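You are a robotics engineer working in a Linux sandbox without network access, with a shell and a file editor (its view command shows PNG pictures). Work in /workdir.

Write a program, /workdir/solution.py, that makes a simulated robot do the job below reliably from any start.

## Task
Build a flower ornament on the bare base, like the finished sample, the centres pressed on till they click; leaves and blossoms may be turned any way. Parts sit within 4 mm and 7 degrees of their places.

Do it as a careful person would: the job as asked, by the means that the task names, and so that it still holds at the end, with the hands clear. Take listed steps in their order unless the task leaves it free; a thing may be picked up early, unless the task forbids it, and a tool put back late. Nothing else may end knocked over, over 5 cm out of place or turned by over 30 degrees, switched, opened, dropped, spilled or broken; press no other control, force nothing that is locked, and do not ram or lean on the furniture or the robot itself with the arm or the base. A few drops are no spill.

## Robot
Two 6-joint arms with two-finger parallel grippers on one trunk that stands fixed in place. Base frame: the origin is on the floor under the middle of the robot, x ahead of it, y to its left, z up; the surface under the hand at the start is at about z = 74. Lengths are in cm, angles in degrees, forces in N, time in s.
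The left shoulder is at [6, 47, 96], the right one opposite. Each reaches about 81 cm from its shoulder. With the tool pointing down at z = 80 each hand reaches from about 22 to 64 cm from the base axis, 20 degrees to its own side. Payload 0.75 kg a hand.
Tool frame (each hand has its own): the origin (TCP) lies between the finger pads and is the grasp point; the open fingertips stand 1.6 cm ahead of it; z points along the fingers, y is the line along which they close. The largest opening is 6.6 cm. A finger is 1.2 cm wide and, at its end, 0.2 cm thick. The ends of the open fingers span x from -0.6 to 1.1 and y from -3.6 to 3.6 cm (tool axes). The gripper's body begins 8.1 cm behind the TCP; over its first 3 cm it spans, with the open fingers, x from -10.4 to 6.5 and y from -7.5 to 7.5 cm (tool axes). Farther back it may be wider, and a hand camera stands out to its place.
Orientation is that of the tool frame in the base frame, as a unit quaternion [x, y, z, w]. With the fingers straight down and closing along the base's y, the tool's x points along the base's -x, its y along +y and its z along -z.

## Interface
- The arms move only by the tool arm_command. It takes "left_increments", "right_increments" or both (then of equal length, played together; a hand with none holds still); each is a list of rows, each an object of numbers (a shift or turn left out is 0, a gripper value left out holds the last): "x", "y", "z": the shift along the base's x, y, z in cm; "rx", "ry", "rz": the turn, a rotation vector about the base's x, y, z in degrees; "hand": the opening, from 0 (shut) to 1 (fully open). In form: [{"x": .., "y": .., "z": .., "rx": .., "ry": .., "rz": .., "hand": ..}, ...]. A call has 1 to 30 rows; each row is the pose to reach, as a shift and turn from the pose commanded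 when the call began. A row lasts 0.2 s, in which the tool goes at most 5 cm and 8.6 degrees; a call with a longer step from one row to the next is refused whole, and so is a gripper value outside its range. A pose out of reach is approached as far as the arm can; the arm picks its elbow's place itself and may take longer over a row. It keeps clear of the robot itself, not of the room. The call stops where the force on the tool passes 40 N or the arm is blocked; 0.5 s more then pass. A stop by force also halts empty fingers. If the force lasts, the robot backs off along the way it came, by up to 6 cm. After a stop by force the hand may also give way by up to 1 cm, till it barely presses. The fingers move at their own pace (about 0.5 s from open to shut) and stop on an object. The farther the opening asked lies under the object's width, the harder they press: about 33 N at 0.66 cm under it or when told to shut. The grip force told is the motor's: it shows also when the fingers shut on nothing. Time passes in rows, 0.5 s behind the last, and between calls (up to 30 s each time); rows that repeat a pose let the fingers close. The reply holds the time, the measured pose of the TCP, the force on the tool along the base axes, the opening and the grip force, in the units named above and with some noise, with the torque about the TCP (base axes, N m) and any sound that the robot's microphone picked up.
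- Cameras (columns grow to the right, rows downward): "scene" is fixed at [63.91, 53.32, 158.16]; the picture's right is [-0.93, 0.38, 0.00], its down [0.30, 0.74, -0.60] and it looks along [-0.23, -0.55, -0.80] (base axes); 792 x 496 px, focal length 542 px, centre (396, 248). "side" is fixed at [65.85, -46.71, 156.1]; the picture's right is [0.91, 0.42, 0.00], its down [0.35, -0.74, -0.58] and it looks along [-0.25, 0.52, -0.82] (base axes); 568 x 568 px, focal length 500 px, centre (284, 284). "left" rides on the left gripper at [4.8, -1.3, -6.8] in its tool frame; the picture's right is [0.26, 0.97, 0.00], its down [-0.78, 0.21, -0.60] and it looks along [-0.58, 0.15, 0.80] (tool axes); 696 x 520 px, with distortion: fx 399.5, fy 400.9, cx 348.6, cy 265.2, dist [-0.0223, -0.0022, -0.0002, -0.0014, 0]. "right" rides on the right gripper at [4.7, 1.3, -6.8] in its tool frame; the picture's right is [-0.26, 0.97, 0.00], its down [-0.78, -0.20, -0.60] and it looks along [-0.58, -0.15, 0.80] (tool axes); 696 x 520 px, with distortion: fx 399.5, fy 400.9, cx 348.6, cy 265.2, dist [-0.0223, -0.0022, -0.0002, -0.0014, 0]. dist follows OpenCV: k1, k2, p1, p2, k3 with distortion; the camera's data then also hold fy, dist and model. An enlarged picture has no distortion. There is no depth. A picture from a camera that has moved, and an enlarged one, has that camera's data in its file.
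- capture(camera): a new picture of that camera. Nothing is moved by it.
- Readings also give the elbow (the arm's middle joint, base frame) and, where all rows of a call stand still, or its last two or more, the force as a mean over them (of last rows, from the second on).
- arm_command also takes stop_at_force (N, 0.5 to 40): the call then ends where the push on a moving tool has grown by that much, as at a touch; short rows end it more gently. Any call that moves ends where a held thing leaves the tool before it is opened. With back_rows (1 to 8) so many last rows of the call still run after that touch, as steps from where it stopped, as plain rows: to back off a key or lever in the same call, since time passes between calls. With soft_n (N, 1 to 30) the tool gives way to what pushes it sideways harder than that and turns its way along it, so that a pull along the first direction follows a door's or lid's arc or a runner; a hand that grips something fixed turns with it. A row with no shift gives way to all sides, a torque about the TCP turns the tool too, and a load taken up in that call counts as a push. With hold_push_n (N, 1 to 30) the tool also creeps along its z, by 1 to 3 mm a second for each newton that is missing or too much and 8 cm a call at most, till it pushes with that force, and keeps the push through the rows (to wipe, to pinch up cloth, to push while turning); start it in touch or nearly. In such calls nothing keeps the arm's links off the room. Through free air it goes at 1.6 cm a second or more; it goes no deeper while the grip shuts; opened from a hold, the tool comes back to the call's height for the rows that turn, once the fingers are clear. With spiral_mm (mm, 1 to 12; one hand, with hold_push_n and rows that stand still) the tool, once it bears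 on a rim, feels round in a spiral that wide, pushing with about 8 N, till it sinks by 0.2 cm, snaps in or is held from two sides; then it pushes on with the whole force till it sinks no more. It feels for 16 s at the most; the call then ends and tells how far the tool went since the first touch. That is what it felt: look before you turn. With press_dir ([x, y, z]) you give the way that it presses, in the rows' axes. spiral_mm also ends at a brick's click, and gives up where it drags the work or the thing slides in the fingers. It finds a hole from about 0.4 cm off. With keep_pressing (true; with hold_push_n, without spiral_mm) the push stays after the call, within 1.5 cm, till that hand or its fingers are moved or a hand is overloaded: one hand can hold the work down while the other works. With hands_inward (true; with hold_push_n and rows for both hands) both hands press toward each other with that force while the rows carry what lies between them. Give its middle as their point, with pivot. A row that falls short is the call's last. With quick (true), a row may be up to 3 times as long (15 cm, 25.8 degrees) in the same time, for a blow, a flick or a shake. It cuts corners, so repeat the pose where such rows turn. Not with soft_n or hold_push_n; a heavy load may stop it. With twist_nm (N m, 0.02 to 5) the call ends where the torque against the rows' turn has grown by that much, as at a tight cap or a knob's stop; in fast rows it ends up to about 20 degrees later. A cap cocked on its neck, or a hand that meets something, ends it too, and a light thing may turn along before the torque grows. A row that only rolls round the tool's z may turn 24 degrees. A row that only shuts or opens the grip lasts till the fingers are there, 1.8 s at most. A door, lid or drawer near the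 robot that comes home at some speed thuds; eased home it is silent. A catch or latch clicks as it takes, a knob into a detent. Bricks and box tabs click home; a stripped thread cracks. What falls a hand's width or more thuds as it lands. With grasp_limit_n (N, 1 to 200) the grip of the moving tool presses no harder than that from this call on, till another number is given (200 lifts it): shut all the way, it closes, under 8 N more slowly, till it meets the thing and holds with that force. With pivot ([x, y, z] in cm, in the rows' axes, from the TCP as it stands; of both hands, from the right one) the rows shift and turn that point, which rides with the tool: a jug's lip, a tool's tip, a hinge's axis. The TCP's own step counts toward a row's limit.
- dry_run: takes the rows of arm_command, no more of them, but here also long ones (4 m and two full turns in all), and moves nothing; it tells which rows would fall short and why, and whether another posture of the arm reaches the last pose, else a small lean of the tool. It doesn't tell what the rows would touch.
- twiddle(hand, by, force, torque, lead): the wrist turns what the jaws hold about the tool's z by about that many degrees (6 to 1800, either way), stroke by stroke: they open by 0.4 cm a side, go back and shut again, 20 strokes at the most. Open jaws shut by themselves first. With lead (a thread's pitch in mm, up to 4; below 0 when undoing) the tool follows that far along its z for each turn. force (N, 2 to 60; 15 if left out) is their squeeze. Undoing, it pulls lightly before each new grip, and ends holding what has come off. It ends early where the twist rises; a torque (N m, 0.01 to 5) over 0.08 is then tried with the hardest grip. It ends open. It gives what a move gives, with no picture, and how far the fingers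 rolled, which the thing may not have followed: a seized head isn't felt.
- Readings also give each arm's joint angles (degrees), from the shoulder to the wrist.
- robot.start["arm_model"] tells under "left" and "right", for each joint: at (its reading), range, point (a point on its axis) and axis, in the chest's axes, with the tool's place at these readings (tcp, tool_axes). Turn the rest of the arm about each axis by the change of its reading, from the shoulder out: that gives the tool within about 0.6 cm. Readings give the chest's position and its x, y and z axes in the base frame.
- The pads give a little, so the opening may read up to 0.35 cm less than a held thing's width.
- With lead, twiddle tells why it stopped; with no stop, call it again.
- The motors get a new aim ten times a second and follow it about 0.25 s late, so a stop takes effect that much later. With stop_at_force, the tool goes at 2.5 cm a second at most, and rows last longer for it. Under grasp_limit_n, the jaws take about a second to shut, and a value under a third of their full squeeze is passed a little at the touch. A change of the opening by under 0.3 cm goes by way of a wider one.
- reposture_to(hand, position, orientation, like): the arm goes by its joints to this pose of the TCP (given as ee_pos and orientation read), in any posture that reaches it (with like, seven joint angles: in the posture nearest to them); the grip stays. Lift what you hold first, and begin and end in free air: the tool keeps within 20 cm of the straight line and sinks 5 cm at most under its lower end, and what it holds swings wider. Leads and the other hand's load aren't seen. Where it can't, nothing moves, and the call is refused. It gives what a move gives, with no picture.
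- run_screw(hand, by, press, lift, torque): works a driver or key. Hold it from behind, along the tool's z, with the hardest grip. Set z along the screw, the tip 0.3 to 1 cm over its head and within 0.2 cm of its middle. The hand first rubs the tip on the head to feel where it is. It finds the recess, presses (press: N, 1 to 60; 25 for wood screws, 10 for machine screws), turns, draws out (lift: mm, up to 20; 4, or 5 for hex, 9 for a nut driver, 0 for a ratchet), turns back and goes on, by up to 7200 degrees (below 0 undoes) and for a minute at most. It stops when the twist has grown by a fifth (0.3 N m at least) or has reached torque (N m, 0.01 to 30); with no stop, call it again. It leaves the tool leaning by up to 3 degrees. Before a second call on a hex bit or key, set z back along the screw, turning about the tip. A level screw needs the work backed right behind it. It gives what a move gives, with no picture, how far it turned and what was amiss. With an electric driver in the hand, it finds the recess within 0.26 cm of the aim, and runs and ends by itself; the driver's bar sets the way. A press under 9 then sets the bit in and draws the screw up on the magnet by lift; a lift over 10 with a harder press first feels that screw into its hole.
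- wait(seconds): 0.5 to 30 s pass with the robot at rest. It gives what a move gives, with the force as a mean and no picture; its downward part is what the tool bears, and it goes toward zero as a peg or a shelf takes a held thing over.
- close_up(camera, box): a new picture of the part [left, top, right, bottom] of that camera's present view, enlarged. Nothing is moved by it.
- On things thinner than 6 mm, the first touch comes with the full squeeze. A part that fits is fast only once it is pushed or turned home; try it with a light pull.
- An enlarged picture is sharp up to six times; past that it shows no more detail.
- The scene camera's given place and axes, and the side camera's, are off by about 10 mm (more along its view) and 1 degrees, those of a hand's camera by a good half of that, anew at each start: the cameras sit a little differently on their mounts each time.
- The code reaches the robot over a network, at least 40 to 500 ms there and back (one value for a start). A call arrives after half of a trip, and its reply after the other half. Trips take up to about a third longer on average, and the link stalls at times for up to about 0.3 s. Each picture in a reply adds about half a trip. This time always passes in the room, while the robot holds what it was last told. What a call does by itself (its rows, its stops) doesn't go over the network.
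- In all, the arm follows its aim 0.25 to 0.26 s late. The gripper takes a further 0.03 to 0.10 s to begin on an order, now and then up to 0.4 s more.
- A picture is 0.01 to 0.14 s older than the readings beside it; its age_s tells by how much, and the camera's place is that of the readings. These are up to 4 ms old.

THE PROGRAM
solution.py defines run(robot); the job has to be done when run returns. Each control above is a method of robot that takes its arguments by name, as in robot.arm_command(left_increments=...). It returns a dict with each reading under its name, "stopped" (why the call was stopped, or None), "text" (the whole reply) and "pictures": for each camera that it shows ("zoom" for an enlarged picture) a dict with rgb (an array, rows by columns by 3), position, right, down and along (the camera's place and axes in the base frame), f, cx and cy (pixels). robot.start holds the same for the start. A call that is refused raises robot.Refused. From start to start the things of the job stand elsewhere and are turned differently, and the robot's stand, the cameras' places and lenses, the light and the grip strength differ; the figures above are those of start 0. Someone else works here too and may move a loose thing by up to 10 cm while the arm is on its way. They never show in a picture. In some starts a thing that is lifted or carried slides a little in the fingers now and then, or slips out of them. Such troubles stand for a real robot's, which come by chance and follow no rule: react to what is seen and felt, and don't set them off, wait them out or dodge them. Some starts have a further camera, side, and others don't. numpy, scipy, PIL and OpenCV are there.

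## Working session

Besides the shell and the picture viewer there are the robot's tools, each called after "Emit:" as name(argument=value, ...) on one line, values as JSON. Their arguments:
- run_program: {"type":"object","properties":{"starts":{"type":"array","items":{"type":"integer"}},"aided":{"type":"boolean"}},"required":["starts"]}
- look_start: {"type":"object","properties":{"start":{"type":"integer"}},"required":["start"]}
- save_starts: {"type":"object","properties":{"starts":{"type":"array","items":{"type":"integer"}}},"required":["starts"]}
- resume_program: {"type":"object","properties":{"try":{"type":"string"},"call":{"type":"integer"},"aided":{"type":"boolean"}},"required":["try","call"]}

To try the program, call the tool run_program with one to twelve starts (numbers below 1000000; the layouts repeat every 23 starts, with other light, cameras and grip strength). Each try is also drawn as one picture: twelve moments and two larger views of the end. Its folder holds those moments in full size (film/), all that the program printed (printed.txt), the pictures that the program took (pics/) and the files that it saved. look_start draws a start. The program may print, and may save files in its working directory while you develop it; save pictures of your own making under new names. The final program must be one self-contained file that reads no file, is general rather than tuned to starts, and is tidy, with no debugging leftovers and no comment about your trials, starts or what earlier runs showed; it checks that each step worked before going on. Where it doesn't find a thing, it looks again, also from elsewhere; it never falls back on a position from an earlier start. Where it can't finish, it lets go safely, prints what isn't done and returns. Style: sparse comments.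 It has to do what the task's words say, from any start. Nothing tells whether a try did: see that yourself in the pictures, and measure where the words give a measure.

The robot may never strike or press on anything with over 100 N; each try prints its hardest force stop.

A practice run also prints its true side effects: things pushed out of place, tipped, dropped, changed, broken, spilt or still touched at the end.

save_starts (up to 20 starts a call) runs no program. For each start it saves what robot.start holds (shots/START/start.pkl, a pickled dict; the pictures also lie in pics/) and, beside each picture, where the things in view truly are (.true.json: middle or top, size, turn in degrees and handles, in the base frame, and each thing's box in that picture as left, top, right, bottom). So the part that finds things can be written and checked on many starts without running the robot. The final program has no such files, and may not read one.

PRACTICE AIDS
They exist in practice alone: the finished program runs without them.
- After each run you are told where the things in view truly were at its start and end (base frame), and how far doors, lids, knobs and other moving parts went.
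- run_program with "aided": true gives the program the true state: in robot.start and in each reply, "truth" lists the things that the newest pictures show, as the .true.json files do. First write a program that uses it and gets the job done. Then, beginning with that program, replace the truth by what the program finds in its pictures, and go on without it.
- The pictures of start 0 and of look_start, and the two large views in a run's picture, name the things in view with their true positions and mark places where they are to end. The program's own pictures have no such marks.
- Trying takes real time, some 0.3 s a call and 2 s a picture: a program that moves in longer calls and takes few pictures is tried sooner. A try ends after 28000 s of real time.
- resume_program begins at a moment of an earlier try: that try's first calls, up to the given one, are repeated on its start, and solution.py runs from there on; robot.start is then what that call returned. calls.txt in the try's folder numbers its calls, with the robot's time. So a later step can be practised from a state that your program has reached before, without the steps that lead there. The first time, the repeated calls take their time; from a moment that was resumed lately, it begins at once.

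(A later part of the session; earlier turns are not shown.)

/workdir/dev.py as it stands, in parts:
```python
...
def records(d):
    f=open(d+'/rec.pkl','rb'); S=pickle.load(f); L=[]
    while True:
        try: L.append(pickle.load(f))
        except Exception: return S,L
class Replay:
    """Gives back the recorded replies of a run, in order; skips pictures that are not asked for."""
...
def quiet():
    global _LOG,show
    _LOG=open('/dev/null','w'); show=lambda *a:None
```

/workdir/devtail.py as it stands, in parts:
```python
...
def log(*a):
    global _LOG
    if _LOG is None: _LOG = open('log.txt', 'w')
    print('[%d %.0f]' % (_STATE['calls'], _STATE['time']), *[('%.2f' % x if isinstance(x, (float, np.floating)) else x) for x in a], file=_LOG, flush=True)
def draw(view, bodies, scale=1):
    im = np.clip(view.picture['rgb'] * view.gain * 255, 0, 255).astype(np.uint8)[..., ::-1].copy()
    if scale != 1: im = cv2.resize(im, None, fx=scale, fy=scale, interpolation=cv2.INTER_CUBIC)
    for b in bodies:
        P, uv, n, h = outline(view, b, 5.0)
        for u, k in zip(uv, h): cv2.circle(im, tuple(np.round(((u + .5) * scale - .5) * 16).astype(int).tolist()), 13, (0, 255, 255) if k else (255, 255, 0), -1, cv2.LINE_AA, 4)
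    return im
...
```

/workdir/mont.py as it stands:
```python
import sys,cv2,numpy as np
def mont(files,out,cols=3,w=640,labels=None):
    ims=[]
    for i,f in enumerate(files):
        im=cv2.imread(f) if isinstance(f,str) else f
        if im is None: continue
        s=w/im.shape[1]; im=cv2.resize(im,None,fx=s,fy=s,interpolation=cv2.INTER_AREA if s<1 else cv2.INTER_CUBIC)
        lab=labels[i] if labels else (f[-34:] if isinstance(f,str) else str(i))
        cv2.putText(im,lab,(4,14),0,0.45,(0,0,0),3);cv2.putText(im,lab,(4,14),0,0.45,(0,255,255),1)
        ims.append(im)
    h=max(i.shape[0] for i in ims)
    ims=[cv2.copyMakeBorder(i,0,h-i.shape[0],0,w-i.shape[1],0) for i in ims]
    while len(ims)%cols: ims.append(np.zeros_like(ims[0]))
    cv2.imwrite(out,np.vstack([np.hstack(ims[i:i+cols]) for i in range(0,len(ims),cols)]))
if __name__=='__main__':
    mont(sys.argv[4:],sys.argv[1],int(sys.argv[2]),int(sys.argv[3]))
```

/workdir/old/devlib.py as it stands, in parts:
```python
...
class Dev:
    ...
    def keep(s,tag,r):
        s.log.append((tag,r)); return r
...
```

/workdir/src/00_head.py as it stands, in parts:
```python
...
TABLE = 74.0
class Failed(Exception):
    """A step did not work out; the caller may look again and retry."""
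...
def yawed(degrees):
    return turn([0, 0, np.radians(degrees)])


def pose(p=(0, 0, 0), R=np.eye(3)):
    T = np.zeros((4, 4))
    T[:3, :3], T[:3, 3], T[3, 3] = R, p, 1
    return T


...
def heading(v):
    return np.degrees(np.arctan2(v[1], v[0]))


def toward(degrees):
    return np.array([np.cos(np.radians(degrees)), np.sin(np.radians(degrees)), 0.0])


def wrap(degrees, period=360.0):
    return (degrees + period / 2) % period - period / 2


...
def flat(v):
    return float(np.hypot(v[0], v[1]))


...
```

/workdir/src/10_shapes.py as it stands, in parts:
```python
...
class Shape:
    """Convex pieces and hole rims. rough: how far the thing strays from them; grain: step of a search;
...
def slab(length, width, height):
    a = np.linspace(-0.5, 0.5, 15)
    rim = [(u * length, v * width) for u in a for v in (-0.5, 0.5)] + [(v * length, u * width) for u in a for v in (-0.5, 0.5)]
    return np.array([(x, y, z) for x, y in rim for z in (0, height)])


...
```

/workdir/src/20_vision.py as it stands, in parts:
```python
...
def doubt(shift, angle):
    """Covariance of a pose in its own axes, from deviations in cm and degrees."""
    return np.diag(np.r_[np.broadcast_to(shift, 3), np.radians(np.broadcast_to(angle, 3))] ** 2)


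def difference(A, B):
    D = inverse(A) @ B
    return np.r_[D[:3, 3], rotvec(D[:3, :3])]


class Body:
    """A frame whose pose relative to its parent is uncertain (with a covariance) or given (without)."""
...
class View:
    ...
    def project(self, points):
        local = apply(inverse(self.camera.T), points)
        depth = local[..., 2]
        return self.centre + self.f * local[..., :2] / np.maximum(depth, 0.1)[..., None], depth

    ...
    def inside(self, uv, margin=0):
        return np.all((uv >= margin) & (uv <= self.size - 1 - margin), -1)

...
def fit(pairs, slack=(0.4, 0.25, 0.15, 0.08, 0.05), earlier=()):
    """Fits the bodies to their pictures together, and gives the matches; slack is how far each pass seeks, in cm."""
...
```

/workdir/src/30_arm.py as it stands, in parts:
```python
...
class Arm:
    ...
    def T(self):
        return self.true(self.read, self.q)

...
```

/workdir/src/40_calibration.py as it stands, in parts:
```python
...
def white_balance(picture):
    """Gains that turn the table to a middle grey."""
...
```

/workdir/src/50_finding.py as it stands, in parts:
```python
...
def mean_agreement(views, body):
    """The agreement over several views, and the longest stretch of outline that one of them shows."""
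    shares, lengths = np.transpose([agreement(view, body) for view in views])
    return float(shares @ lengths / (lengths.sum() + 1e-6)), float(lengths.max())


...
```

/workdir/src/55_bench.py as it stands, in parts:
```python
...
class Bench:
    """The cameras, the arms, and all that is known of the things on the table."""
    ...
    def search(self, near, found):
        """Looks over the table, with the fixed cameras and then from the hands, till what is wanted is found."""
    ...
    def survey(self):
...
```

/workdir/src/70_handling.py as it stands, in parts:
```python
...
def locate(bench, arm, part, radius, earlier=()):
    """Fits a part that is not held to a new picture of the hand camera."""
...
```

```bash
cd /workdir && grep -h "RES drag" runs/021_*/log.txt | cut -d' ' -f5- | cut -c1-200; grep -h "RES [0-9]" runs/021_*/log.txt | cut -d' ' -f4- | sort -k4,4n -k1,1n -k2,2n | cut -c1-120; grep -h "RES fail" runs/021_*/log.txt | cut -c1-120; tail -8 runs/021_start5/log.txt | cut -c1-200
```

```text
leaf (0, 0) 30 90 0.20 z -0.03 0.13 f [ 0.  -0.6  2.7] [-2.9 -3.2  2.7] hand [-0.75  2.1 ] part [-0.9  1.9] turn 0.00
leaf (1.3, 0) 30 -90 0.20 z 0.25 0.27 f [-1.8 -0.4  5.6] [-4.6 -0.4  8.5] hand [ 1.26 -1.5 ] part [ 1.1 -1. ] turn 5.00
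heart (1.1, 0.6) 30 90 0.20 z 0.09 0.08 f [-2.4 -2.5  3.2] [ 1.1 -3.7  4.9] hand [-1.51  0.66] part [-1.5  0.6] turn 0.00
skip
leaf (0, 0) 30 -90 0.40 z -0.30 -0.17 f [-0.4  2.4  1.2] [1.1 2.6 2.5] hand [-2.17 -1.23] part [-2.3 -0.9] turn 1.00
leaf (1.3, 0) 30 90 0.40 z 0.04 -0.46 f [-1.9  2.4  1.2] [-1.6  2.4  0.6] hand [2.64 1.51] part [0.7 0. ] turn 9.00
skip
blossom (1.5, 0) 30 180 0.20 z 0.33 -0.32 f [-0.9 -0.7  0.9] [ 3.7  1.1 -1.5] hand [-2.94 -1.44] part [-1.6 -0.8] turn 0.00
leaf (0, 0) 30 180 0.40 z -0.33 -0.18 f [-1.2  1.5  2.9] [ 1.9 -4.2 -0.1] hand [-1.42  2.27] part [-1.4  2.3] turn -1.00
skip
heart (1.1, 0.6) 30 90 0.40 z -0.05 -0.51 f [-2.5  4.1  2.9] [-2.6  3.5  1.2] hand [2.46 1.75] part [0.5 0.2] turn 3.00
blossom (1.5, 0) 30 180 0.40 z -0.17 -0.18 f [-1.9 -0.1  2.8] [5.2 1.8 1. ] hand [-2.55 -0.9 ] part [-0.8 -0.3] turn -1.00
skip
skip
skip
blossom (1.5, 0) 30 -90 0.40 z -0.11 -0.08 f [-0.3  2.9  4.1] [-0.2  5.7  3.4] hand [-2.27 -1.31] part [-2.  -1.1] turn -1.00
leaf (0, 0) 30 -90 0.40 z -0.20 -0.17 f [-2.8  6.5  0.9] [ 0.7 -1.3  0.6] hand [-2.13 -0.93] part [-2.2 -0.7] turn -3.00
leaf (1.3, 0) 30 90 0.20 z -0.03 -0.01 f [-2.1  7.   5.1] [-2.6  4.3  4.2] hand [2.   0.68] part [0.1 0. ] turn 0.00
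heart (1.1, 0.6) 30 -90 0.20 z -0.02 0.07 f [-0.3 -0.8 -0.1] [-1.6 -1.5  0.5] hand [ 2.04 -2.2 ] part [ 0.  -0.1] turn 0.00
blossom (1.5, 0) 30 90 0.40 z -0.11 -0.47 f [-1.3  3.3  2.8] [-0.9  1.8  1.1] hand [2.61 1.65] part [0.6 0.2] turn 1.00
leaf (0, 0) 30 180 0.40 z -0.37 -0.33 f [0.4 1.2 1.4] [ 1.6  2.3 -1.2] hand [-1.32 -2.38] part [-1.3 -2.5] turn -4.00
leaf (1.3, 0) 30 180 0.20 z -0.09 -0.03 f [-3.7  2.8  3.1] [ 3.1 -2.5  0. ] hand [-2.13  1.37] part [-0.7  0.6] turn 0.00
heart (1.1, 0.6) 30 -90 0.20 z 0.09 -0.23 f [ 0.  -0.8  0.3] [-0.8  5.2  1. ] hand [-2.76 -1.23] part [0. 0.] turn 0.00
skip
27 20 0.00 4 miss -0.13 0.06 w 2.39 2.39 fwd -0.03 up 1.10 off -28.22 -22.22
27 20 0.00 4 miss -0.16 0.11 w 2.45 2.42 fwd 0.40 up 0.80 off -28.19 -25.19
27 20 0.00 4 miss 0.04 -0.06 w 2.36 2.36 fwd 0.10 up 1.00 off 27.03 20.03
27 20 0.30 4 miss 0.04 -0.00 w 2.38 2.38 fwd -0.29 up 0.60 off -28.15 -21.15
27 35 0.00 4 miss -0.13 -0.09 w 0.01 0.01 fwd 0.00 up 0.00 off 29.48 29.48
27 35 0.00 4 miss 0.03 -0.10 w 2.36 2.36 fwd 0.40 up 1.00 off -28.81 -16.81
27 35 0.30 4 miss -0.11 0.02 w 2.37 2.37 fwd -0.07 up 1.00 off -28.38 -21.38
27 35 0.30 4 miss 0.02 0.10 w 2.37 2.37 fwd 0.04 up 0.60 off 25.78 18.78
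40 20 0.00 4 miss 0.03 0.14 w 2.40 2.36 fwd -0.30 up 0.90 off 39.03 20.03
40 20 0.00 4 miss 0.04 0.08 w 2.33 2.33 fwd 0.10 up 0.80 off -41.02 -17.02
40 20 0.00 4 miss 0.05 0.11 w 2.32 2.32 fwd 0.20 up 1.00 off -40.43 -14.43
40 20 0.30 4 miss -0.04 -0.05 w 2.35 2.35 fwd 0.22 up 1.00 off -41.39 -19.39
40 20 0.30 4 miss 0.08 -0.04 w 2.38 2.38 fwd 0.33 up 1.00 off -40.96 -19.96
40 35 0.00 4 miss -0.02 -0.07 w 2.40 2.39 fwd 0.31 up 0.70 off -42.37 -22.37
40 35 0.30 4 miss -0.05 -0.06 w 2.32 2.32 fwd -0.34 up 0.70 off -40.83 -20.83
40 35 0.30 4 miss -0.05 0.03 w 2.31 2.31 fwd 0.18 up 1.20 off 40.13 11.13
40 35 0.30 4 miss -0.11 -0.16 w 0.00 0.00 fwd 3.13 up 0.00 off -40.68 -2.68
40 35 0.30 4 miss -0.12 -0.02 w 2.39 2.39 fwd 0.13 up 0.30 off -40.52 -19.52
40 35 0.30 4 miss 0.06 0.09 w 2.38 2.38 fwd 0.10 up 0.70 off -41.39 -22.39
55 20 0.00 4 miss -0.06 -0.01 w 2.39 2.39 fwd 0.26 up 1.10 off -57.10 -23.10
55 20 0.30 4 miss -0.08 -0.05 w 2.39 2.39 fwd -0.12 up 0.50 off -55.25 -21.25
55 20 0.30 4 miss 0.02 0.04 w 2.31 2.31 fwd -0.30 up 0.70 off 53.94 5.94
55 20 0.30 4 miss 0.08 -0.08 w 2.29 2.29 fwd 0.57 up 1.00 off -56.83 -14.83
55 35 0.30 4 miss 0.03 -0.05 w 2.31 2.31 fwd 0.61 up 0.70 off -56.64 -8.64
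70 20 0.00 4 miss -0.08 -0.10 w 2.36 2.36 fwd -0.71 up 0.80 off -70.87 -20.87
70 20 0.00 4 miss 0.03 0.14 w 2.34 2.34 fwd 0.26 up 0.60 off -69.83 -15.83
70 20 0.30 4 miss -0.00 0.05 w 2.38 2.38 fwd 0.20 up 0.80 off 69.72 19.72
70 35 0.00 4 miss -0.10 -0.04 w 2.36 2.35 fwd -0.31 up 0.10 off 69.50 19.50
70 35 0.30 4 miss -0.04 0.06 w 2.35 2.35 fwd 0.11 up 0.80 off 69.06 19.06
90 20 0.00 4 miss -0.01 -0.04 w 5.74 5.74 fwd 0.22 up 0.90 off 88.76 89.76
90 20 0.00 4 miss -0.02 -0.00 w 5.78 5.78 fwd -0.04 up 0.70 off 89.31 89.31
90 20 0.30 4 miss -0.08 -0.03 w 5.73 5.73 fwd -0.13 up 0.80 off 89.09 89.09
90 35 0.00 4 miss -0.02 0.05 w 5.75 5.75 fwd 0.00 up 0.70 off 89.82 89.82
90 35 0.00 4 miss -0.10 -0.03 w 5.78 5.78 fwd -0.21 up 0.90 off 89.87 89.87
90 35 0.00 4 miss -0.13 -0.03 w 5.78 5.78 fwd -0.09 up 0.90 off 89.41 89.41
90 35 0.30 4 miss -0.09 0.02 w 5.74 5.74 fwd -0.09 up 0.70 off 88.32 88.32
27 20 0.00 200 miss -0.01 -0.01 w 2.33 2.33 fwd 0.06 up 1.10 off 27.04 22.04
27 20 0.00 200 miss -0.05 0.07 w 2.28 2.28 fwd -0.02 up 1.10 off -29.19 -20.19
27 20 0.00 200 miss 0.19 0.16 w 2.25 2.25 fwd 0.00 up 0.60 off -26.79 -17.79
27 20 0.30 200 miss -0.02 0.07 w 2.33 2.30 fwd -0.16 up 0.20 off -28.36 -21.36
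27 20 0.30 200 miss 0.02 0.01 w 2.30 2.30 fwd 0.00 up 0.80 off -29.42 -21.42
27 20 0.30 200 miss 0.03 -0.03 w 2.25 2.25 fwd 0.44 up 1.00 off 27.10 7.10
27 35 0.30 200 miss -0.07 -0.05 w 2.34 2.34 fwd 0.00 up 1.00 off -28.64 -22.64
27 35 0.30 200 miss 0.00 -0.09 w 2.32 2.33 fwd 0.16 up 1.00 off -29.15 -24.15
27 35 0.30 200 miss 0.14 -0.02 w 2.33 2.33 fwd 0.07 up 1.00 off 27.21 23.21
40 20 0.00 200 miss -0.01 -0.04 w 2.32 2.32 fwd 0.23 up 1.20 off 38.93 19.93
40 20 0.00 200 miss -0.06 -0.00 w 2.31 2.31 fwd 0.42 up 0.80 off 40.05 20.05
40 20 0.00 200 miss -0.08 -0.10 w 0.00 0.00 fwd 1.01 up 0.00 off -41.59 -5.59
40 20 0.30 200 miss -0.09 0.07 w 2.12 2.12 fwd -0.33 up 1.10 off 40.72 10.72
40 35 0.00 200 miss -0.06 0.01 w 2.25 2.25 fwd 0.76 up 0.90 off 40.62 8.62
40 35 0.00 200 miss -0.08 0.01 w 2.26 2.26 fwd 0.58 up 1.20 off -41.82 -14.82
40 35 0.30 200 miss -0.01 -0.01 w 2.25 2.25 fwd 0.14 up 0.80 off -42.39 -17.39
40 35 0.30 200 miss -0.02 -0.00 w 2.29 2.29 fwd 0.22 up 1.00 off 40.82 21.82
40 35 0.30 200 miss -0.09 0.09 w 1.85 1.82 fwd -0.75 up 1.00 off -43.83 -6.83
55 20 0.00 200 miss -0.06 0.08 w 2.24 2.24 fwd -0.62 up 0.50 off -55.71 -15.71
55 20 0.30 200 miss -0.09 0.04 w 0.01 0.01 fwd 0.00 up 0.00 off -50.75 -50.75
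55 20 0.30 200 miss -0.09 0.06 w 1.52 1.52 fwd -1.55 up 1.10 off 53.67 -1.33
55 35 0.00 200 miss -0.02 -0.09 w 0.00 0.00 fwd 6.52 up 0.00 off -55.59 -87.59
55 35 0.00 200 miss -0.13 -0.04 w 0.02 0.02 fwd 2.57 up 0.00 off 54.40 -15.60
55 35 0.00 200 miss 0.03 0.04 w 2.25 2.25 fwd -0.92 up 0.70 off -57.08 -20.08
55 35 0.30 200 miss -0.04 0.18 w 2.25 2.25 fwd 0.26 up 0.90 off -56.51 -16.51
55 35 0.30 200 miss -0.06 0.02 w 2.24 2.24 fwd 0.60 up 0.80 off -56.64 -13.64
70 20 0.00 200 miss -0.04 -0.04 w 2.32 2.32 fwd 0.00 up 0.80 off 70.27 17.27
70 20 0.00 200 miss -0.12 0.13 w 1.57 1.56 fwd -2.00 up 0.90 off -70.89 -0.89
70 20 0.00 200 miss 0.08 0.19 w 0.01 0.01 fwd 3.53 up 0.00 off 68.95 -14.05
70 20 0.30 200 miss -0.00 0.02 w 2.27 2.27 fwd 0.10 up 0.90 off 69.76 15.76
70 20 0.30 200 miss -0.03 -0.13 w 0.00 0.00 fwd -5.61 up 0.00 off 69.03 2.03
70 20 0.30 200 miss -0.09 -0.01 w 0.01 0.01 fwd -8.89 up 0.00 off -71.29 -9.29
70 35 0.00 200 miss -0.00 -0.05 w 2.30 2.30 fwd 0.34 up 1.10 off -70.89 -22.89
70 35 0.00 200 miss -0.05 -0.10 w 0.00 0.00 fwd 1.41 up 0.00 off -71.26 -9.26
70 35 0.00 200 miss 0.02 0.05 w 2.26 2.26 fwd 0.22 up 0.90 off 69.48 17.48
70 35 0.30 200 miss 0.02 -0.16 w 2.28 2.28 fwd 0.31 up 0.80 off -70.68 -17.68
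90 20 0.00 200 miss -0.08 -0.04 w 5.68 5.68 fwd -0.10 up 0.50 off 88.27 87.27
90 20 0.00 200 miss 0.01 -0.05 w 5.69 5.69 fwd -0.22 up 0.60 off 88.90 88.90
90 35 0.30 200 miss -0.02 -0.02 w 5.68 5.68 fwd 0.04 up 0.70 off 89.40 89.40
[285 511] RES fail the right arm was stopped: stopped in row 6 (right hand): the held thing left the tool; the commanded
[139 218] RES fail the right arm was stopped: stopped in row 6 (right hand): the held thing left the tool; the commanded
[154 252] RES fail the green leaf is not where it was
[280 459] RES fail the right arm was stopped: stopped in row 6 (right hand): the held thing left the tool; the commanded
[118 225] RES fail the right arm was stopped: stopped in row 6 (right hand): the held thing left the tool; the commanded
[121 236] RES fail the green leaf is not where it was
[87 161] RES fail the left arm was stopped: stopped in row 4 (left hand): the held thing left the tool; the commanded po
[68 112] RES skip 27 20 0.00 4
[68 112] RES skip 90 35 0.30 4
[68 112] RES skip 55 20 0.00 4
[68 112] RES skip 27 35 0.30 4
[68 112] RES skip 40 20 0.30 4
[68 112] RES skip 70 35 0.00 200
[68 112] RES skip 90 20 0.00 200
[68 112] cpu 23.53
```

```bash
cd /workdir && grep -B4 -A2 "left the tool" runs/021_*/log.txt | grep -v "  ! " | cut -c9-170 | grep -v locate; python3 - <<'E'
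from dev import *
for s,c in ((0,285),(2,139),(6,118),(8,87),(3,280)):
    S,L=records('runs/021_start%d'%s)
    for i,(n,kw,r) in enumerate(L):
        if r.get('stopped'):
            h='left' if 'left_increments' in kw else 'right'
            print(s,i+1,len(kw[h+'_increments']),{k:round(v,1) for k,v in kw[h+'_increments'][-1].items()},r[h+'_opening'],r[h+'_grip_force'],'prev',[(x[2].get(h+'_opening'),x[2].get(h+'_grip_force'),x[1].get('grasp_limit_n')) for x in L[i-3:i]])
E
```

```text
_start0/log.txt-[264 467] RES 90 35 0.30 200 miss -0.02 -0.02 w 5.68 5.68 fwd 0.04 up 0.70 off 89.40 89.40
_start0/log.txt-[275 487] RES 55 35 0.30 4 miss 0.03 -0.05 w 2.31 2.31 fwd 0.61 up 0.70 off -56.64 -8.64
_start0/log.txt:[285 511] RES fail the right arm was stopped: stopped in row 6 (right hand): the held thing left the tool; the commanded pose is now the measured 
_start0/log.txt-[285 511] cpu 31.75

_start3/log.txt-[122 178] RES drag heart (1.1, 0.6) 30 90 0.40 z -0.05 -0.51 f [-2.5  4.1  2.9] [-2.6  3.5  1.2] hand [2.46 1.75] part [0.5 0.2] turn 3.00
_start3/log.txt-[132 196] RES drag blossom (1.5, 0) 30 180 0.40 z -0.17 -0.18 f [-1.9 -0.1  2.8] [5.2 1.8 1. ] hand [-2.55 -0.9 ] part [-0.8 -0.3] turn -1.00
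_start3/log.txt:[139 218] RES fail the right arm was stopped: stopped in row 6 (right hand): the held thing left the tool; the commanded pose is now the measured 
_start3/log.txt-[147 237] RES 27 35 0.30 4 miss -0.11 0.02 w 2.37 2.37 fwd -0.07 up 1.00 off -28.38 -21.38

_start3/log.txt-[257 415] RES 70 35 0.00 200 miss -0.05 -0.10 w 0.00 0.00 fwd 1.41 up 0.00 off -71.26 -9.26
_start3/log.txt-[269 439] RES 27 20 0.00 200 miss -0.01 -0.01 w 2.33 2.33 fwd 0.06 up 1.10 off 27.04 22.04
_start3/log.txt:[280 459] RES fail the right arm was stopped: stopped in row 6 (right hand): the held thing left the tool; the commanded pose is now the measured 
_start3/log.txt-[297 521] RES 40 35 0.30 200 miss -0.09 0.09 w 1.85 1.82 fwd -0.75 up 1.00 off -43.83 -6.83

_start6/log.txt-[96 185] RES 40 20 0.30 4 miss -0.04 -0.05 w 2.35 2.35 fwd 0.22 up 1.00 off -41.39 -19.39
_start6/log.txt-[108 205] RES 40 20 0.00 4 miss 0.05 0.11 w 2.32 2.32 fwd 0.20 up 1.00 off -40.43 -14.43
_start6/log.txt:[118 225] RES fail the right arm was stopped: stopped in row 6 (right hand): the held thing left the tool; the commanded pose is now the measured 
_start6/log.txt-[121 236] RES fail the green leaf is not where it was

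_start8/log.txt-[78 141] RES drag heart (1.1, 0.6) 30 -90 0.20 z 0.09 -0.23 f [ 0.  -0.8  0.3] [-0.8  5.2  1. ] hand [-2.76 -1.23] part [0. 0.] turn 0.00
_start8/log.txt-[78 141] RES drag skip
_start8/log.txt:[87 161] RES fail the left arm was stopped: stopped in row 4 (left hand): the held thing left the tool; the commanded pose is now the measured one
_start8/log.txt-[87 161] RES skip 70 35 0.00 200
0 285 6 {'x': -0.2, 'y': -0.1, 'z': 1.7, 'rx': -0.0, 'ry': 0.1, 'rz': -0.0} 0.0 9.7 prev [(6.57, 0.0, None), (6.57, 0.1, None), (1.85, 4.5, 4)]
6 118 6 {'x': -0.2, 'y': -0.2, 'z': 1.7, 'rx': -0.0, 'ry': 0.3, 'rz': 0.0} 0.0 22.2 prev [(5.13, 0.1, None), (5.13, 0.1, None), (1.75, 6.0, 4)]
8 87 4 {'x': -0.1, 'y': -0.0, 'z': 1.2, 'rx': -0.0, 'ry': 0.0, 'rz': -0.0} 1.24 0.1 prev [(6.62, 0.1, None), (6.62, 0.0, None), (2.24, 2.2, 4)]
3 139 6 {'x': 0.2, 'y': 0.1, 'z': 1.8, 'rx': 0.6, 'ry': -0.4, 'rz': 0.3} 0.0 12.4 prev [(6.58, 0.0, None), (6.58, 0.0, None), (1.7, 3.3, 4)]
3 280 6 {'x': -0.1, 'y': -0.2, 'z': 1.1, 'rx': -0.4, 'ry': 0.3, 'rz': 0.1} 0.0 15.8 prev [(6.61, 0.0, None), (6.61, 0.2, None), (1.72, 3.1, 4)]
```

```bash
cd /workdir && python3 - <<'E'
from dev import *
for s in (0,2,3,6,8):
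    S,L=records('runs/021_start%d'%s)
    for i,(n,kw,r) in enumerate(L):
        if kw.get('grasp_limit_n')==4 and L[i+1][2].get('stopped'):
            h='left' if 'left_increments' in kw else 'right'
            p=np.array(r[h+'_ee_pos']); R=Rotation.from_quat(r[h+'_orientation']).as_matrix(); az=heading(R[:,1])-90
            def leaf(rng):
                for k in rng:
                    if 0<=k<len(L) and L[k][2].get('truth'):
                        t=[t for t in L[k][2]['truth'] if 'leaf' in t['name']]
                        if t: t=min(t,key=lambda t:flat(t['centre']-p)); return k+1,t['centre'],round(wrap(t['yaw']-az,180))
            print(s,i+1,'dt %.1f'%(r['time']-L[i-1][2]['time']),'az %.0f tilt %.0f'%(az,np.degrees(np.arccos(-R[2,2]))),r[h+'_opening'],leaf(range(i,0,-1)),leaf(range(i+1,i+40)))
    print([ (round(r['time']-L[i-1][2]['time'],1),r[('left' if 'left_increments' in kw else 'right')+'_grip_force']) for i,(n,kw,r) in enumerate(L) if kw.get('grasp_limit_n')==4])
E
```

```text
0 284 dt 4.2 az -42 tilt 35 1.85 (284, [56.2, -30.8, 74.5], -8) (285, [56.3, -31.2, 74.5], -2)
[(2.8, 2.7), (4.2, 3.7), (2.1, 3.1), (1.6, 5.7), (3.4, 3.9), (3.0, 6.0), (2.1, 3.6), (2.1, 4.3), (4.2, 3.5), (3.6, 5.8), (4.2, 4.5)]
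[(4.3, 4.3), (1.9, 4.1), (3.9, 3.4), (1.4, 5.7), (3.6, 2.7), (3.2, 6.6), (4.3, 4.0), (3.3, 4.1)]
3 138 dt 4.2 az -110 tilt 37 1.7 (138, [33.1, -22.0, 74.5], 11) (139, [33.4, -21.7, 74.5], 1)
3 279 dt 4.2 az -214 tilt 36 1.72 (279, [26.8, -17.9, 74.5], 5) (280, [26.4, -17.8, 74.5], 1)
[(4.2, 3.3), (2.0, 3.3), (2.0, 3.2), (2.6, 2.9), (2.1, 2.5), (3.4, 4.6), (4.2, 3.1), (2.8, 4.7), (3.4, 6.7)]
6 117 dt 3.6 az -66 tilt 35 1.75 (117, [32.1, -17.8, 74.5], -5) (118, [33.0, -19.5, 74.5], 5)
[(3.5, 3.6), (3.5, 3.9), (3.6, 6.0), (2.9, 3.3), (3.6, 20.1)]
8 86 dt 3.9 az 16 tilt 23 2.24 (86, [59.0, 12.6, 74.6], -24) (87, [59.0, 12.6, 74.5], -20)
[(3.9, 2.2), (2.9, 3.4), (2.7, 2.9), (2.4, 3.6), (2.1, 2.4), (4.4, 3.3), (3.5, 5.4)]
```

```bash
cd /workdir && grep -n "MOVE the 9.6" runs/020_start9/log.txt; awk '/MOVE the 9.6/{f=1} f{print; n++} n>34{exit}' runs/020_start9/log.txt | cut -c1-210; python3 - <<'E'
import glob,re,collections
C=collections.defaultdict(list)
for f in sorted(glob.glob('/workdir/runs/020*/log.txt')):
    cur=None
    for l in open(f):
        m=re.search(r'MOVE the (.*?) \[.*to (the|\[)',l)
        if m: cur=[m.group(1).split()[-1],0] if m.group(2)=='the' else None; cur and C[cur[0]].append(cur)
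        if cur and re.search(r'dip -0.60',l): cur[1]+=1
for k,v in C.items(): print(k,sorted(collections.Counter(x[1] for x in v).items()))
E
```

```text
215:[131 202] MOVE the 9.6 cm stem [35.06 13.77 74.78] -0.25 right (84, 0.0, 0.0) 38 to the 9.6 cm stem
[131 202] MOVE the 9.6 cm stem [35.06 13.77 74.78] -0.25 right (84, 0.0, 0.0) 38 to the 9.6 cm stem
[134 214]   locate stem [35.15 13.63 74.78] 0.97 0.98 14.29 0.72 anchor [-0.07  0.01 -0.06]
[136 217]   locate stem [35.16 13.69 74.77] 3.05 0.98 13.86 0.70 anchor [-0.11  0.01 -0.13]
[141 226]   at part [-0.03  0.09  0.24]
[142 227]   width 1.06 1.17
[144 230]   hold 1.06 [ 0.02  0.21  0.1   1.48 -0.27 -3.37] 0.82 10.65
[146 234]   hold 1.06 [-0.    0.01 -0.01 -0.03  0.06 -0.7 ] 0.91 10.21
[147 234]   sight right [ 0.91 10.21] 6.04 [1.] [17.85] True off [0.16 0.26 4.32] hand [-0.    0.   -0.   -0.01  0.01 -0.16] lean [0. 0.]
[148 234]   sight scene [ 0.97 16.1 ] 6.87 [0.99] [41.25] True off [0.28 0.21 4.34] hand [-0.01 -0.05 -0.06 -1.53  0.26  0.7 ] lean [0. 0.]
[149 234]   sight side [ 0.98 15.55] 7.03 [1.] [35.48] True off [0.24 0.2  4.36] hand [-0.   -0.03 -0.05 -1.22  0.21  1.12] lean [0. 0.]
[150 238]   dip 0.65 [-0.35 -0.28  0.64] trim [ 0.23 -0.3   0.01] [0.3 0.3 1.4]
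[151 238]   sight right [ 0.87 10.3 ] 5.83 [1.] [16.67] True off [-0.23 -0.15  2.67] hand [ 0.   -0.   -0.06 -1.09  0.17  1.33] lean [0. 0.]
[152 238]   sight scene [ 0.98 16.31] 6.99 [1.] [39.46] True off [-0.23 -0.15  2.67] hand [ 0.    0.   -0.07 -1.13  0.16  1.67] lean [0. 0.]
[153 238]   sight side [ 0.99 15.83] 6.85 [1.] [31.4] True off [-0.24 -0.15  2.66] hand [ 0.01  0.01 -0.07 -1.08  0.16  2.56] lean [0. 0.]
[154 241]   dip 0.50 [-0.12 -0.12  0.54] trim [ 0.29 -0.36 -0.01] [0.2 0.6 0.4]
[155 244]   dip -0.60 [-0.25 -0.03 -0.02] trim [ 0.3  -0.48 -0.01] [-1.7 -2.5  7. ]
[156 246]   dip -0.60 [-0.16 -0.05  0.03] trim [ 0.32 -0.56 -0.01] [-3.2 -3.5  7.8]
[157 249]   dip 0.60 [0.14 0.02 0.48] trim [ 0.31 -0.49  0.05] [ 0.2 -0.9  1.2]
[158 249]   sight right [ 0.8 10.3] 5.16 [1.] [15.46] True off [0.24 0.16 2.53] hand [ 0.   -0.   -0.07 -1.12  0.15  0.56] lean [0. 0.]
[159 249]   sight scene [ 0.87 16.21] 5.43 [1.] [39.98] True off [0.24 0.15 2.51] hand [ 0.    0.01 -0.08 -1.13  0.25  4.56] lean [0. 0.]
[160 249]   sight side [ 0.96 16.17] 6.57 [1.] [31.] True off [0.43 0.17 2.51] hand [-0.02 -0.12 -0.1  -2.83  0.51  1.7 ] lean [0. 0.]
[161 252]   dip -0.60 [-0.34 -0.14 -0.13] trim [ 0.38 -0.64  0.05] [-1.6 -0.4  6.9]
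[162 255]   dip -0.60 [-0.12  0.06 -0.01] trim [ 0.37 -0.67  0.05] [-1.1 -2.8  5.9]
[163 258]   dip -0.60 [ 0.15 -0.03  0.01] trim [ 0.33 -0.6   0.05] [-0.8 -3.1  6.3]
[164 260]   dip 0.60 [ 0.14 -0.1   0.54] trim [ 0.39 -0.52  0.07] [-1.3 -0.1  0.8]
[165 260]   sight right [0.77 9.8 ] 4.42 [1.] [16.19] True off [0.29 0.03 2.58] hand [-0.02 -0.13 -0.1  -2.86  0.6   4.26] lean [0. 0.]
[166 260]   sight scene [ 0.89 16.58] 5.43 [1.] [40.32] True off [0.29 0.04 2.59] hand [-0.02 -0.13 -0.1  -2.91  0.49  0.5 ] lean [0. 0.]
[167 260]   sight side [ 0.93 16.15] 6.04 [1.] [31.73] True off [0.5  0.07 2.6 ] hand [-0.05 -0.29 -0.1  -4.81  0.94  3.83] lean [0. 0.]
[168 264]   dip -0.60 [-0.23  0.17 -0.01] trim [ 0.34 -0.65  0.07] [-0.8 -2.5  5.7]
[169 267]   dip -0.60 [-0.07  0.05 -0.02] trim [ 0.3  -0.61  0.07] [-1.2 -2.3  4.7]
[170 269]   dip -0.60 [ 0.2  -0.06  0.  ] trim [ 0.28 -0.59  0.07] [-4.  -2.9  6.3]
[171 272]   dip 0.60 [ 0.19 -0.04  0.54] trim [ 0.31 -0.5   0.1 ] [ 0.4 -0.3  2.1]
[172 272]   sight right [0.63 9.52] 3.06 [1.] [16.01] True off [0.31 0.1  2.6 ] hand [-0.04 -0.3  -0.09 -4.8   0.84  1.47] lean [0. 0.]
[173 272]   sight scene [ 0.91 16.84] 5.55 [1.] [40.33] True off [0.32 0.12 2.62] hand [-0.04 -0.3  -0.09 -4.74  0.92  4.71] lean [0. 0.]
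[174 272]   sight side [ 0.93 16.32] 6.12 [1.] [31.77] True off [0.44 0.13 2.62] hand [-0.05 -0.36 -0.08 -5.4   0.94  3.21] lean [0. 0.]
heart [(0, 2), (1, 12), (2, 4), (3, 1), (4, 2), (5, 1)]
stem [(0, 1), (1, 18), (2, 9), (3, 2), (4, 2), (5, 2), (7, 1), (13, 1), (16, 1), (19, 1), (27, 1)]
leaf [(0, 9), (1, 34), (6, 1)]
blossom [(1, 34), (10, 1)]
centre [(0, 24), (1, 30), (2, 2), (9, 1)]
```

```bash
cd /workdir && ls runs/020_start4/dbg | grep -E "^0(083|085|102|104)_"; python3 mont.py v/a.jpg 2 800 runs/020_start4/dbg/0083_*hold.jpg runs/020_start4/dbg/0085_*hold.jpg $(ls runs/020_start1/dbg/*locate.jpg | tail -2); grep -E "MOVE.*centre|FAILED|locate centre" runs/020_start1/log.txt | cut -c1-130 | head -40
```

```text
0083_017_hold.jpg
0085_018_hold.jpg
0102_021_hold.jpg
0104_022_hold.jpg
[291 491] MOVE the yellow centre [48.74 38.66 74.01] -0.11 left (228, 0.0, 0.0) 32 to the centre on the 9.6 cm stem
[293 498]   locate centre [48.81 38.48 74.  ] -0.50 0.81 6.42 0.18 anchor [-0.14 -0.02 -0.24]
[293 498] FAILED the yellow centre is something else
[311 506] MOVE the yellow centre [22.37 18.07 74.  ] -0.11 left (180, 0.0, 0.0) 32 to the centre on the 9.6 cm stem
[313 519]   locate centre [22.37 18.16 73.99] -2.91 1.00 6.47 1.00 anchor [-0.09  0.01 -0.14]
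[315 523]   locate centre [22.38 18.16 73.99] -2.77 0.00 6.60 0.00 anchor [-0.09  0.01 -0.14]
[315 523] FAILED the yellow centre is not where it was
[334 528] MOVE the yellow centre [26.88 14.14 73.99] -0.11 left (156, 0.0, 0.0) 32 to the centre on the 9.6 cm stem
[336 544]   locate centre [26.94 13.95 73.98] 4.59 1.00 6.48 1.00 anchor [-0.1  -0.02 -0.15]
[338 547]   locate centre [26.94 13.94 73.98] 3.87 1.00 6.54 1.00 anchor [-0.1  -0.02 -0.14]
[435 706] MOVE the yellow centre [37.24 38.82 74.02] -0.01 left (228, 0.0, 0.0) 26 to the centre on the 11.6 cm stem
[437 714]   locate centre [37.46 39.01 74.  ] 2.02 1.00 6.52 1.00 anchor [-0.13 -0.   -0.2 ]
[439 718]   locate centre [37.47 39.02 74.  ] 1.68 1.00 6.53 1.00 anchor [-0.14 -0.   -0.21]
[544 897] MOVE the yellow centre [ 57.99 -28.71  74.  ] -0.20 right (288, 0.0, 0.0) 32 to the centre on the 13.6 cm stem
[546 904]   locate centre [ 57.99 -28.68  73.99] 22.44 0.35 6.48 0.06 anchor [-0.1  -0.   -0.15]
[546 904] FAILED the yellow centre is not where it was
[554 908] MOVE the yellow centre [ 57.99 -28.71  74.  ] -0.20 right (288, 0.0, 0.0) 32 to the centre on the 13.6 cm stem
[556 916]   locate centre [ 57.99 -28.65  73.99] 4.13 0.38 6.39 0.01 anchor [-0.07 -0.   -0.11]
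[556 916] FAILED the yellow centre is not where it was
[564 920] MOVE the yellow centre [ 57.99 -28.71  74.  ] -0.20 right (288, 0.0, 0.0) 32 to the centre on the 13.6 cm stem
[566 928]   locate centre [ 57.99 -28.69  73.99] 21.80 0.43 6.44 0.00 anchor [-0.09 -0.   -0.15]
[566 928] FAILED the yellow centre is not where it was
[574 932] MOVE the yellow centre [ 57.99 -28.71  74.  ] -0.20 right (288, 0.0, 0.0) 32 to the centre on the 13.6 cm stem
[576 940]   locate centre [ 57.81 -28.19  73.99] 11.99 0.40 6.45 0.35 anchor [-0.13 -0.01 -0.11]
[576 940] FAILED the yellow centre is not where it was
[584 944] MOVE the yellow centre [ 57.99 -28.71  74.  ] -0.20 right (288, 0.0, 0.0) 32 to the centre on the 13.6 cm stem
[586 952]   locate centre [ 57.95 -28.64  73.99] 18.03 0.36 6.41 0.00 anchor [-0.08 -0.   -0.11]
[586 952] FAILED the yellow centre is not where it was
[637 1043] FAILED the green leaf does not sit in the fingers as it should
[707 1146] MOVE the yellow centre [68.39 23.36 73.97] -0.16 left (336, 0.0, 0.0) 32 to the centre on the 15.6 cm stem
[709 1153]   locate centre [68.24 23.22 73.96] 0.19 0.77 6.52 0.00 anchor [-0.1   0.02 -0.15]
[709 1153] FAILED the yellow centre is something else
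[725 1157] MOVE the yellow centre [68.39 23.36 73.97] -0.16 left (336, 0.0, 0.0) 32 to the centre on the 15.6 cm stem
[727 1169]   locate centre [68.26 23.21 73.96] 0.34 0.80 6.41 0.00 anchor [-0.09  0.02 -0.14]
[727 1169] FAILED the yellow centre is something else
[743 1174] MOVE the yellow centre [68.39 23.36 73.97] -0.16 left (336, 0.0, 0.0) 32 to the centre on the 15.6 cm stem
[745 1186]   locate centre [68.22 23.22 73.96] 0.19 0.65 6.50 0.00 anchor [-0.08  0.02 -0.12]
[745 1186] FAILED the yellow centre is something else
[761 1190] MOVE the yellow centre [68.39 23.36 73.97] -0.16 left (336, 0.0, 0.0) 32 to the centre on the 15.6 cm stem
[763 1202]   locate centre [68.24 23.2  73.96] 1.29 0.78 6.40 0.00 anchor [-0.09  0.02 -0.13]
```

View /workdir/v/a.jpg

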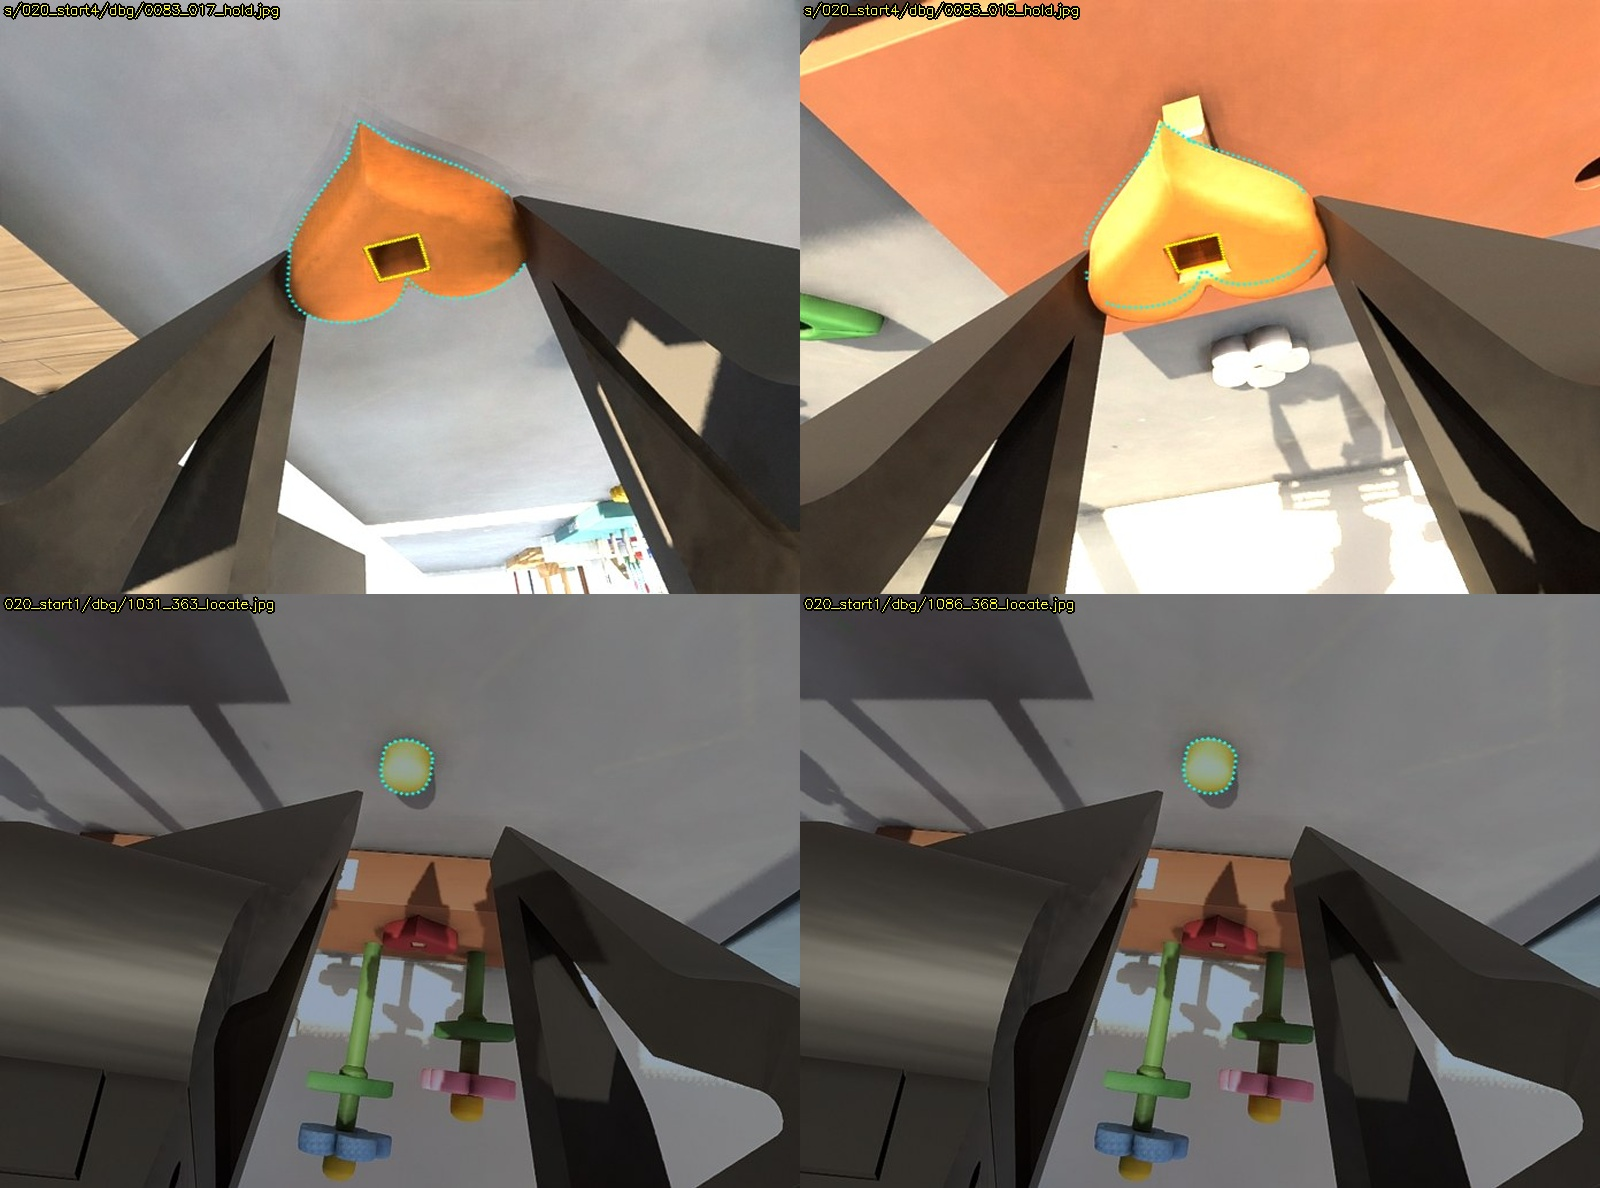

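```bash
cd /workdir && python3 - <<'E'
from dev import *
R=Replay('runs/020_start1')
ims=[]
for c,uv in ((1031,(353,150)),(709,None),(293,None),(546,None),(576,None),(313,None)):
    im=cv2.imread(R.files[c-1]); d=cv2.imread(glob.glob('runs/020_start1/dbg/%04d_*locate.jpg'%c)[0])
    m=(d[...,0]>200)&(d[...,1]>200)&(d[...,2]<90); y,x=np.nonzero(m); x,y=int(np.median(x)),int(np.median(y))
    print(c,[im[y+k,x][::-1].tolist() for k in (-18,-9,0,9,18,40)])
    ims.append(im[max(0,y-60):y+60,x-60:x+60])
print(white_balance(R.start['pictures']['left']))
R=Replay('runs/020_start4'); im=cv2.imread(R.files[84]); print([im[y,x][::-1].tolist() for x,y in ((300,170),(340,150),(400,190),(270,260),(420,250),(150,150))]); print(white_balance(R.start['pictures']['right']))
mont(ims,'v/a.jpg',6,260)
E
```

```text
1031 [[199, 170, 138], [185, 157, 131], [197, 147, 74], [164, 115, 48], [131, 99, 70], [158, 134, 116]]
709 [[168, 141, 116], [247, 225, 121], [247, 234, 153], [248, 236, 192], [247, 235, 165], [136, 114, 102]]
293 [[157, 103, 21], [202, 140, 34], [254, 222, 114], [254, 240, 154], [198, 170, 141], [178, 158, 132]]
546 [[123, 87, 16], [157, 118, 44], [105, 66, 3], [181, 161, 130], [179, 167, 148], [116, 110, 104]]
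576 [[58, 52, 47], [91, 63, 13], [203, 156, 56], [90, 56, 4], [107, 70, 12], [187, 175, 156]]
313 [[138, 126, 119], [109, 99, 91], [94, 64, 15], [137, 92, 22], [166, 116, 25], [112, 101, 93]]
[0.58 0.66 0.76]
[[251, 163, 86], [244, 140, 58], [232, 127, 47], [188, 98, 38], [172, 91, 37], [152, 87, 56]]
[1.62 1.67 1.73]
```

View /workdir/v/a.jpg

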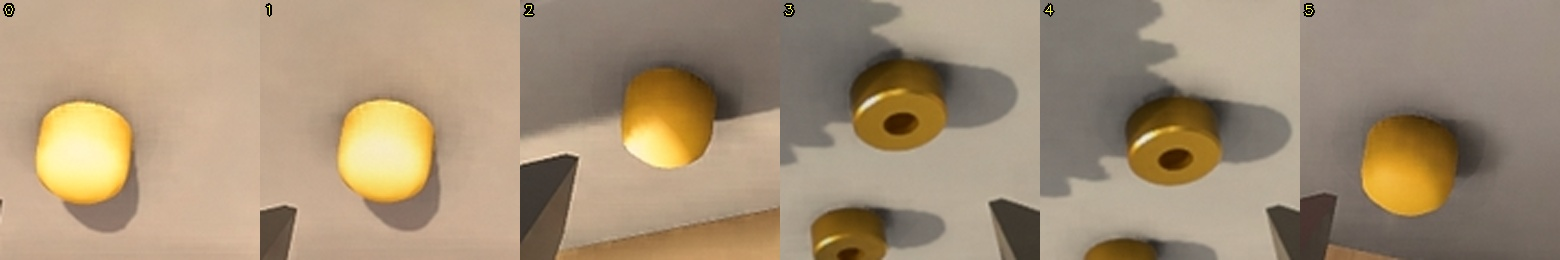

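```bash
cd /workdir && cat > t15.py <<'E'
from dev import *
import dev; dev.quiet()
from scipy.optimize import minimize
for s in (0,3,8):
    b=Bench(Replay('runs/021_start%d'%s)); keep={}
    orig=b.detect_stems
    def spy(views): keep['v']=views; orig(views); raise Failed('x')
    b.detect_stems=spy
    try: b.survey()
    except Failed: pass
    st={p.length:p.T[:3,3] for p in b.parts if p.length}; mid=np.mean(list(st.values()),0); mid[2]=TABLE
    along=heading(st[13.6]-st[11.6]); print(s,[round(float((st[k]-mid)@toward(along)),2) for k in sorted(st)])
    views=[v for v in keep['v'] if v.inside(v.project(mid[None])[0],20).all()]
    for v in views: v.camera=Body(v.camera.T,doubt(0.05,0.05)); v.blockers=[x for x in v.blockers if x.shape.balls.size==0]+[b.base]+[p for p in b.parts if p.length]
    def score(L,W,H):
        r=Body(pose(mid,yawed(along)),doubt((.2,.2,.02),(.1,.1,1)),None,Shape([slab(L,W,H)]),'wood'); fit([(v,r) for v in views],(0.5,0.3,0.15,0.08)); return mean_agreement(views,r)[0],r
    best=[21.6,3.6,3.0]
    for it in range(2):
      for k,vals in ((1,np.arange(2.8,4.7,0.2)),(0,np.arange(20.4,24.1,0.4)),(2,(2.6,2.8,3.0,3.2))):
        R=[(score(*[v if i==k else best[i] for i in range(3)])[0],v) for v in vals]; best[k]=max(R)[1]
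        if it: print('  ',k,[(round(float(v),1),round(a,2)) for a,v in R])
    a,r=score(*best); print(best,a,difference(r.prior,r.T),len(views))
    if s==0: mont([draw(v,[r]) for v in views[:4]],'v/a.jpg',2,700)
E
time python3 t15.py
```

```text
0 [-2.69, -8.09, 8.11, 2.67]
   1 [(2.8, 0.38), (3.0, 0.47), (3.2, 0.52), (3.4, 0.53), (3.6, 0.58), (3.8, 0.6), (4.0, 0.74), (4.2, 0.89), (4.4, 0.88), (4.6, 0.66)]
   0 [(20.4, 0.82), (20.8, 0.83), (21.2, 0.87), (21.6, 0.89), (22.0, 0.81), (22.4, 0.75), (22.8, 0.79), (23.2, 0.79), (23.6, 0.78), (24.0, 0.78)]
   2 [(2.6, 0.67), (2.8, 0.78), (3.0, 0.89), (3.2, 0.86)]
[np.float64(21.599999999999994), np.float64(4.200000000000001), 3.0] 0.8831664412916476 [ 0.02 -0.05 -0.08 -0.    0.   -0.  ] 13
3 [-2.71, -8.09, 8.1, 2.71]
   1 [(2.8, 0.55), (3.0, 0.57), (3.2, 0.61), (3.4, 0.6), (3.6, 0.65), (3.8, 0.64), (4.0, 0.79), (4.2, 0.96), (4.4, 0.96), (4.6, 0.88)]
   0 [(20.4, 0.88), (20.8, 0.89), (21.2, 0.91), (21.6, 0.96), (22.0, 0.88), (22.4, 0.81), (22.8, 0.84), (23.2, 0.83), (23.6, 0.84), (24.0, 0.73)]
   2 [(2.6, 0.67), (2.8, 0.86), (3.0, 0.96), (3.2, 0.91)]
[np.float64(21.599999999999994), np.float64(4.200000000000001), 3.0] 0.9528408334929298 [-0.08 -0.12 -0.04  0.    0.   -0.01] 7
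8 [-2.72, -8.02, 8.04, 2.7]
   1 [(2.8, 0.56), (3.0, 0.62), (3.2, 0.61), (3.4, 0.63), (3.6, 0.64), (3.8, 0.71), (4.0, 0.77), (4.2, 0.87), (4.4, 0.93), (4.6, 0.71)]
   0 [(20.4, 0.82), (20.8, 0.84), (21.2, 0.88), (21.6, 0.93), (22.0, 0.86), (22.4, 0.79), (22.8, 0.82), (23.2, 0.81), (23.6, 0.8), (24.0, 0.8)]
   2 [(2.6, 0.95), (2.8, 0.93), (3.0, 0.81), (3.2, 0.7)]
[np.float64(21.599999999999994), np.float64(4.400000000000001), 2.6] 0.951608162672241 [ 0.06 -0.1   0.05 -0.    0.   -0.01] 14
real	1m53.739s
user	1m38.668s
sys	0m14.636s
```

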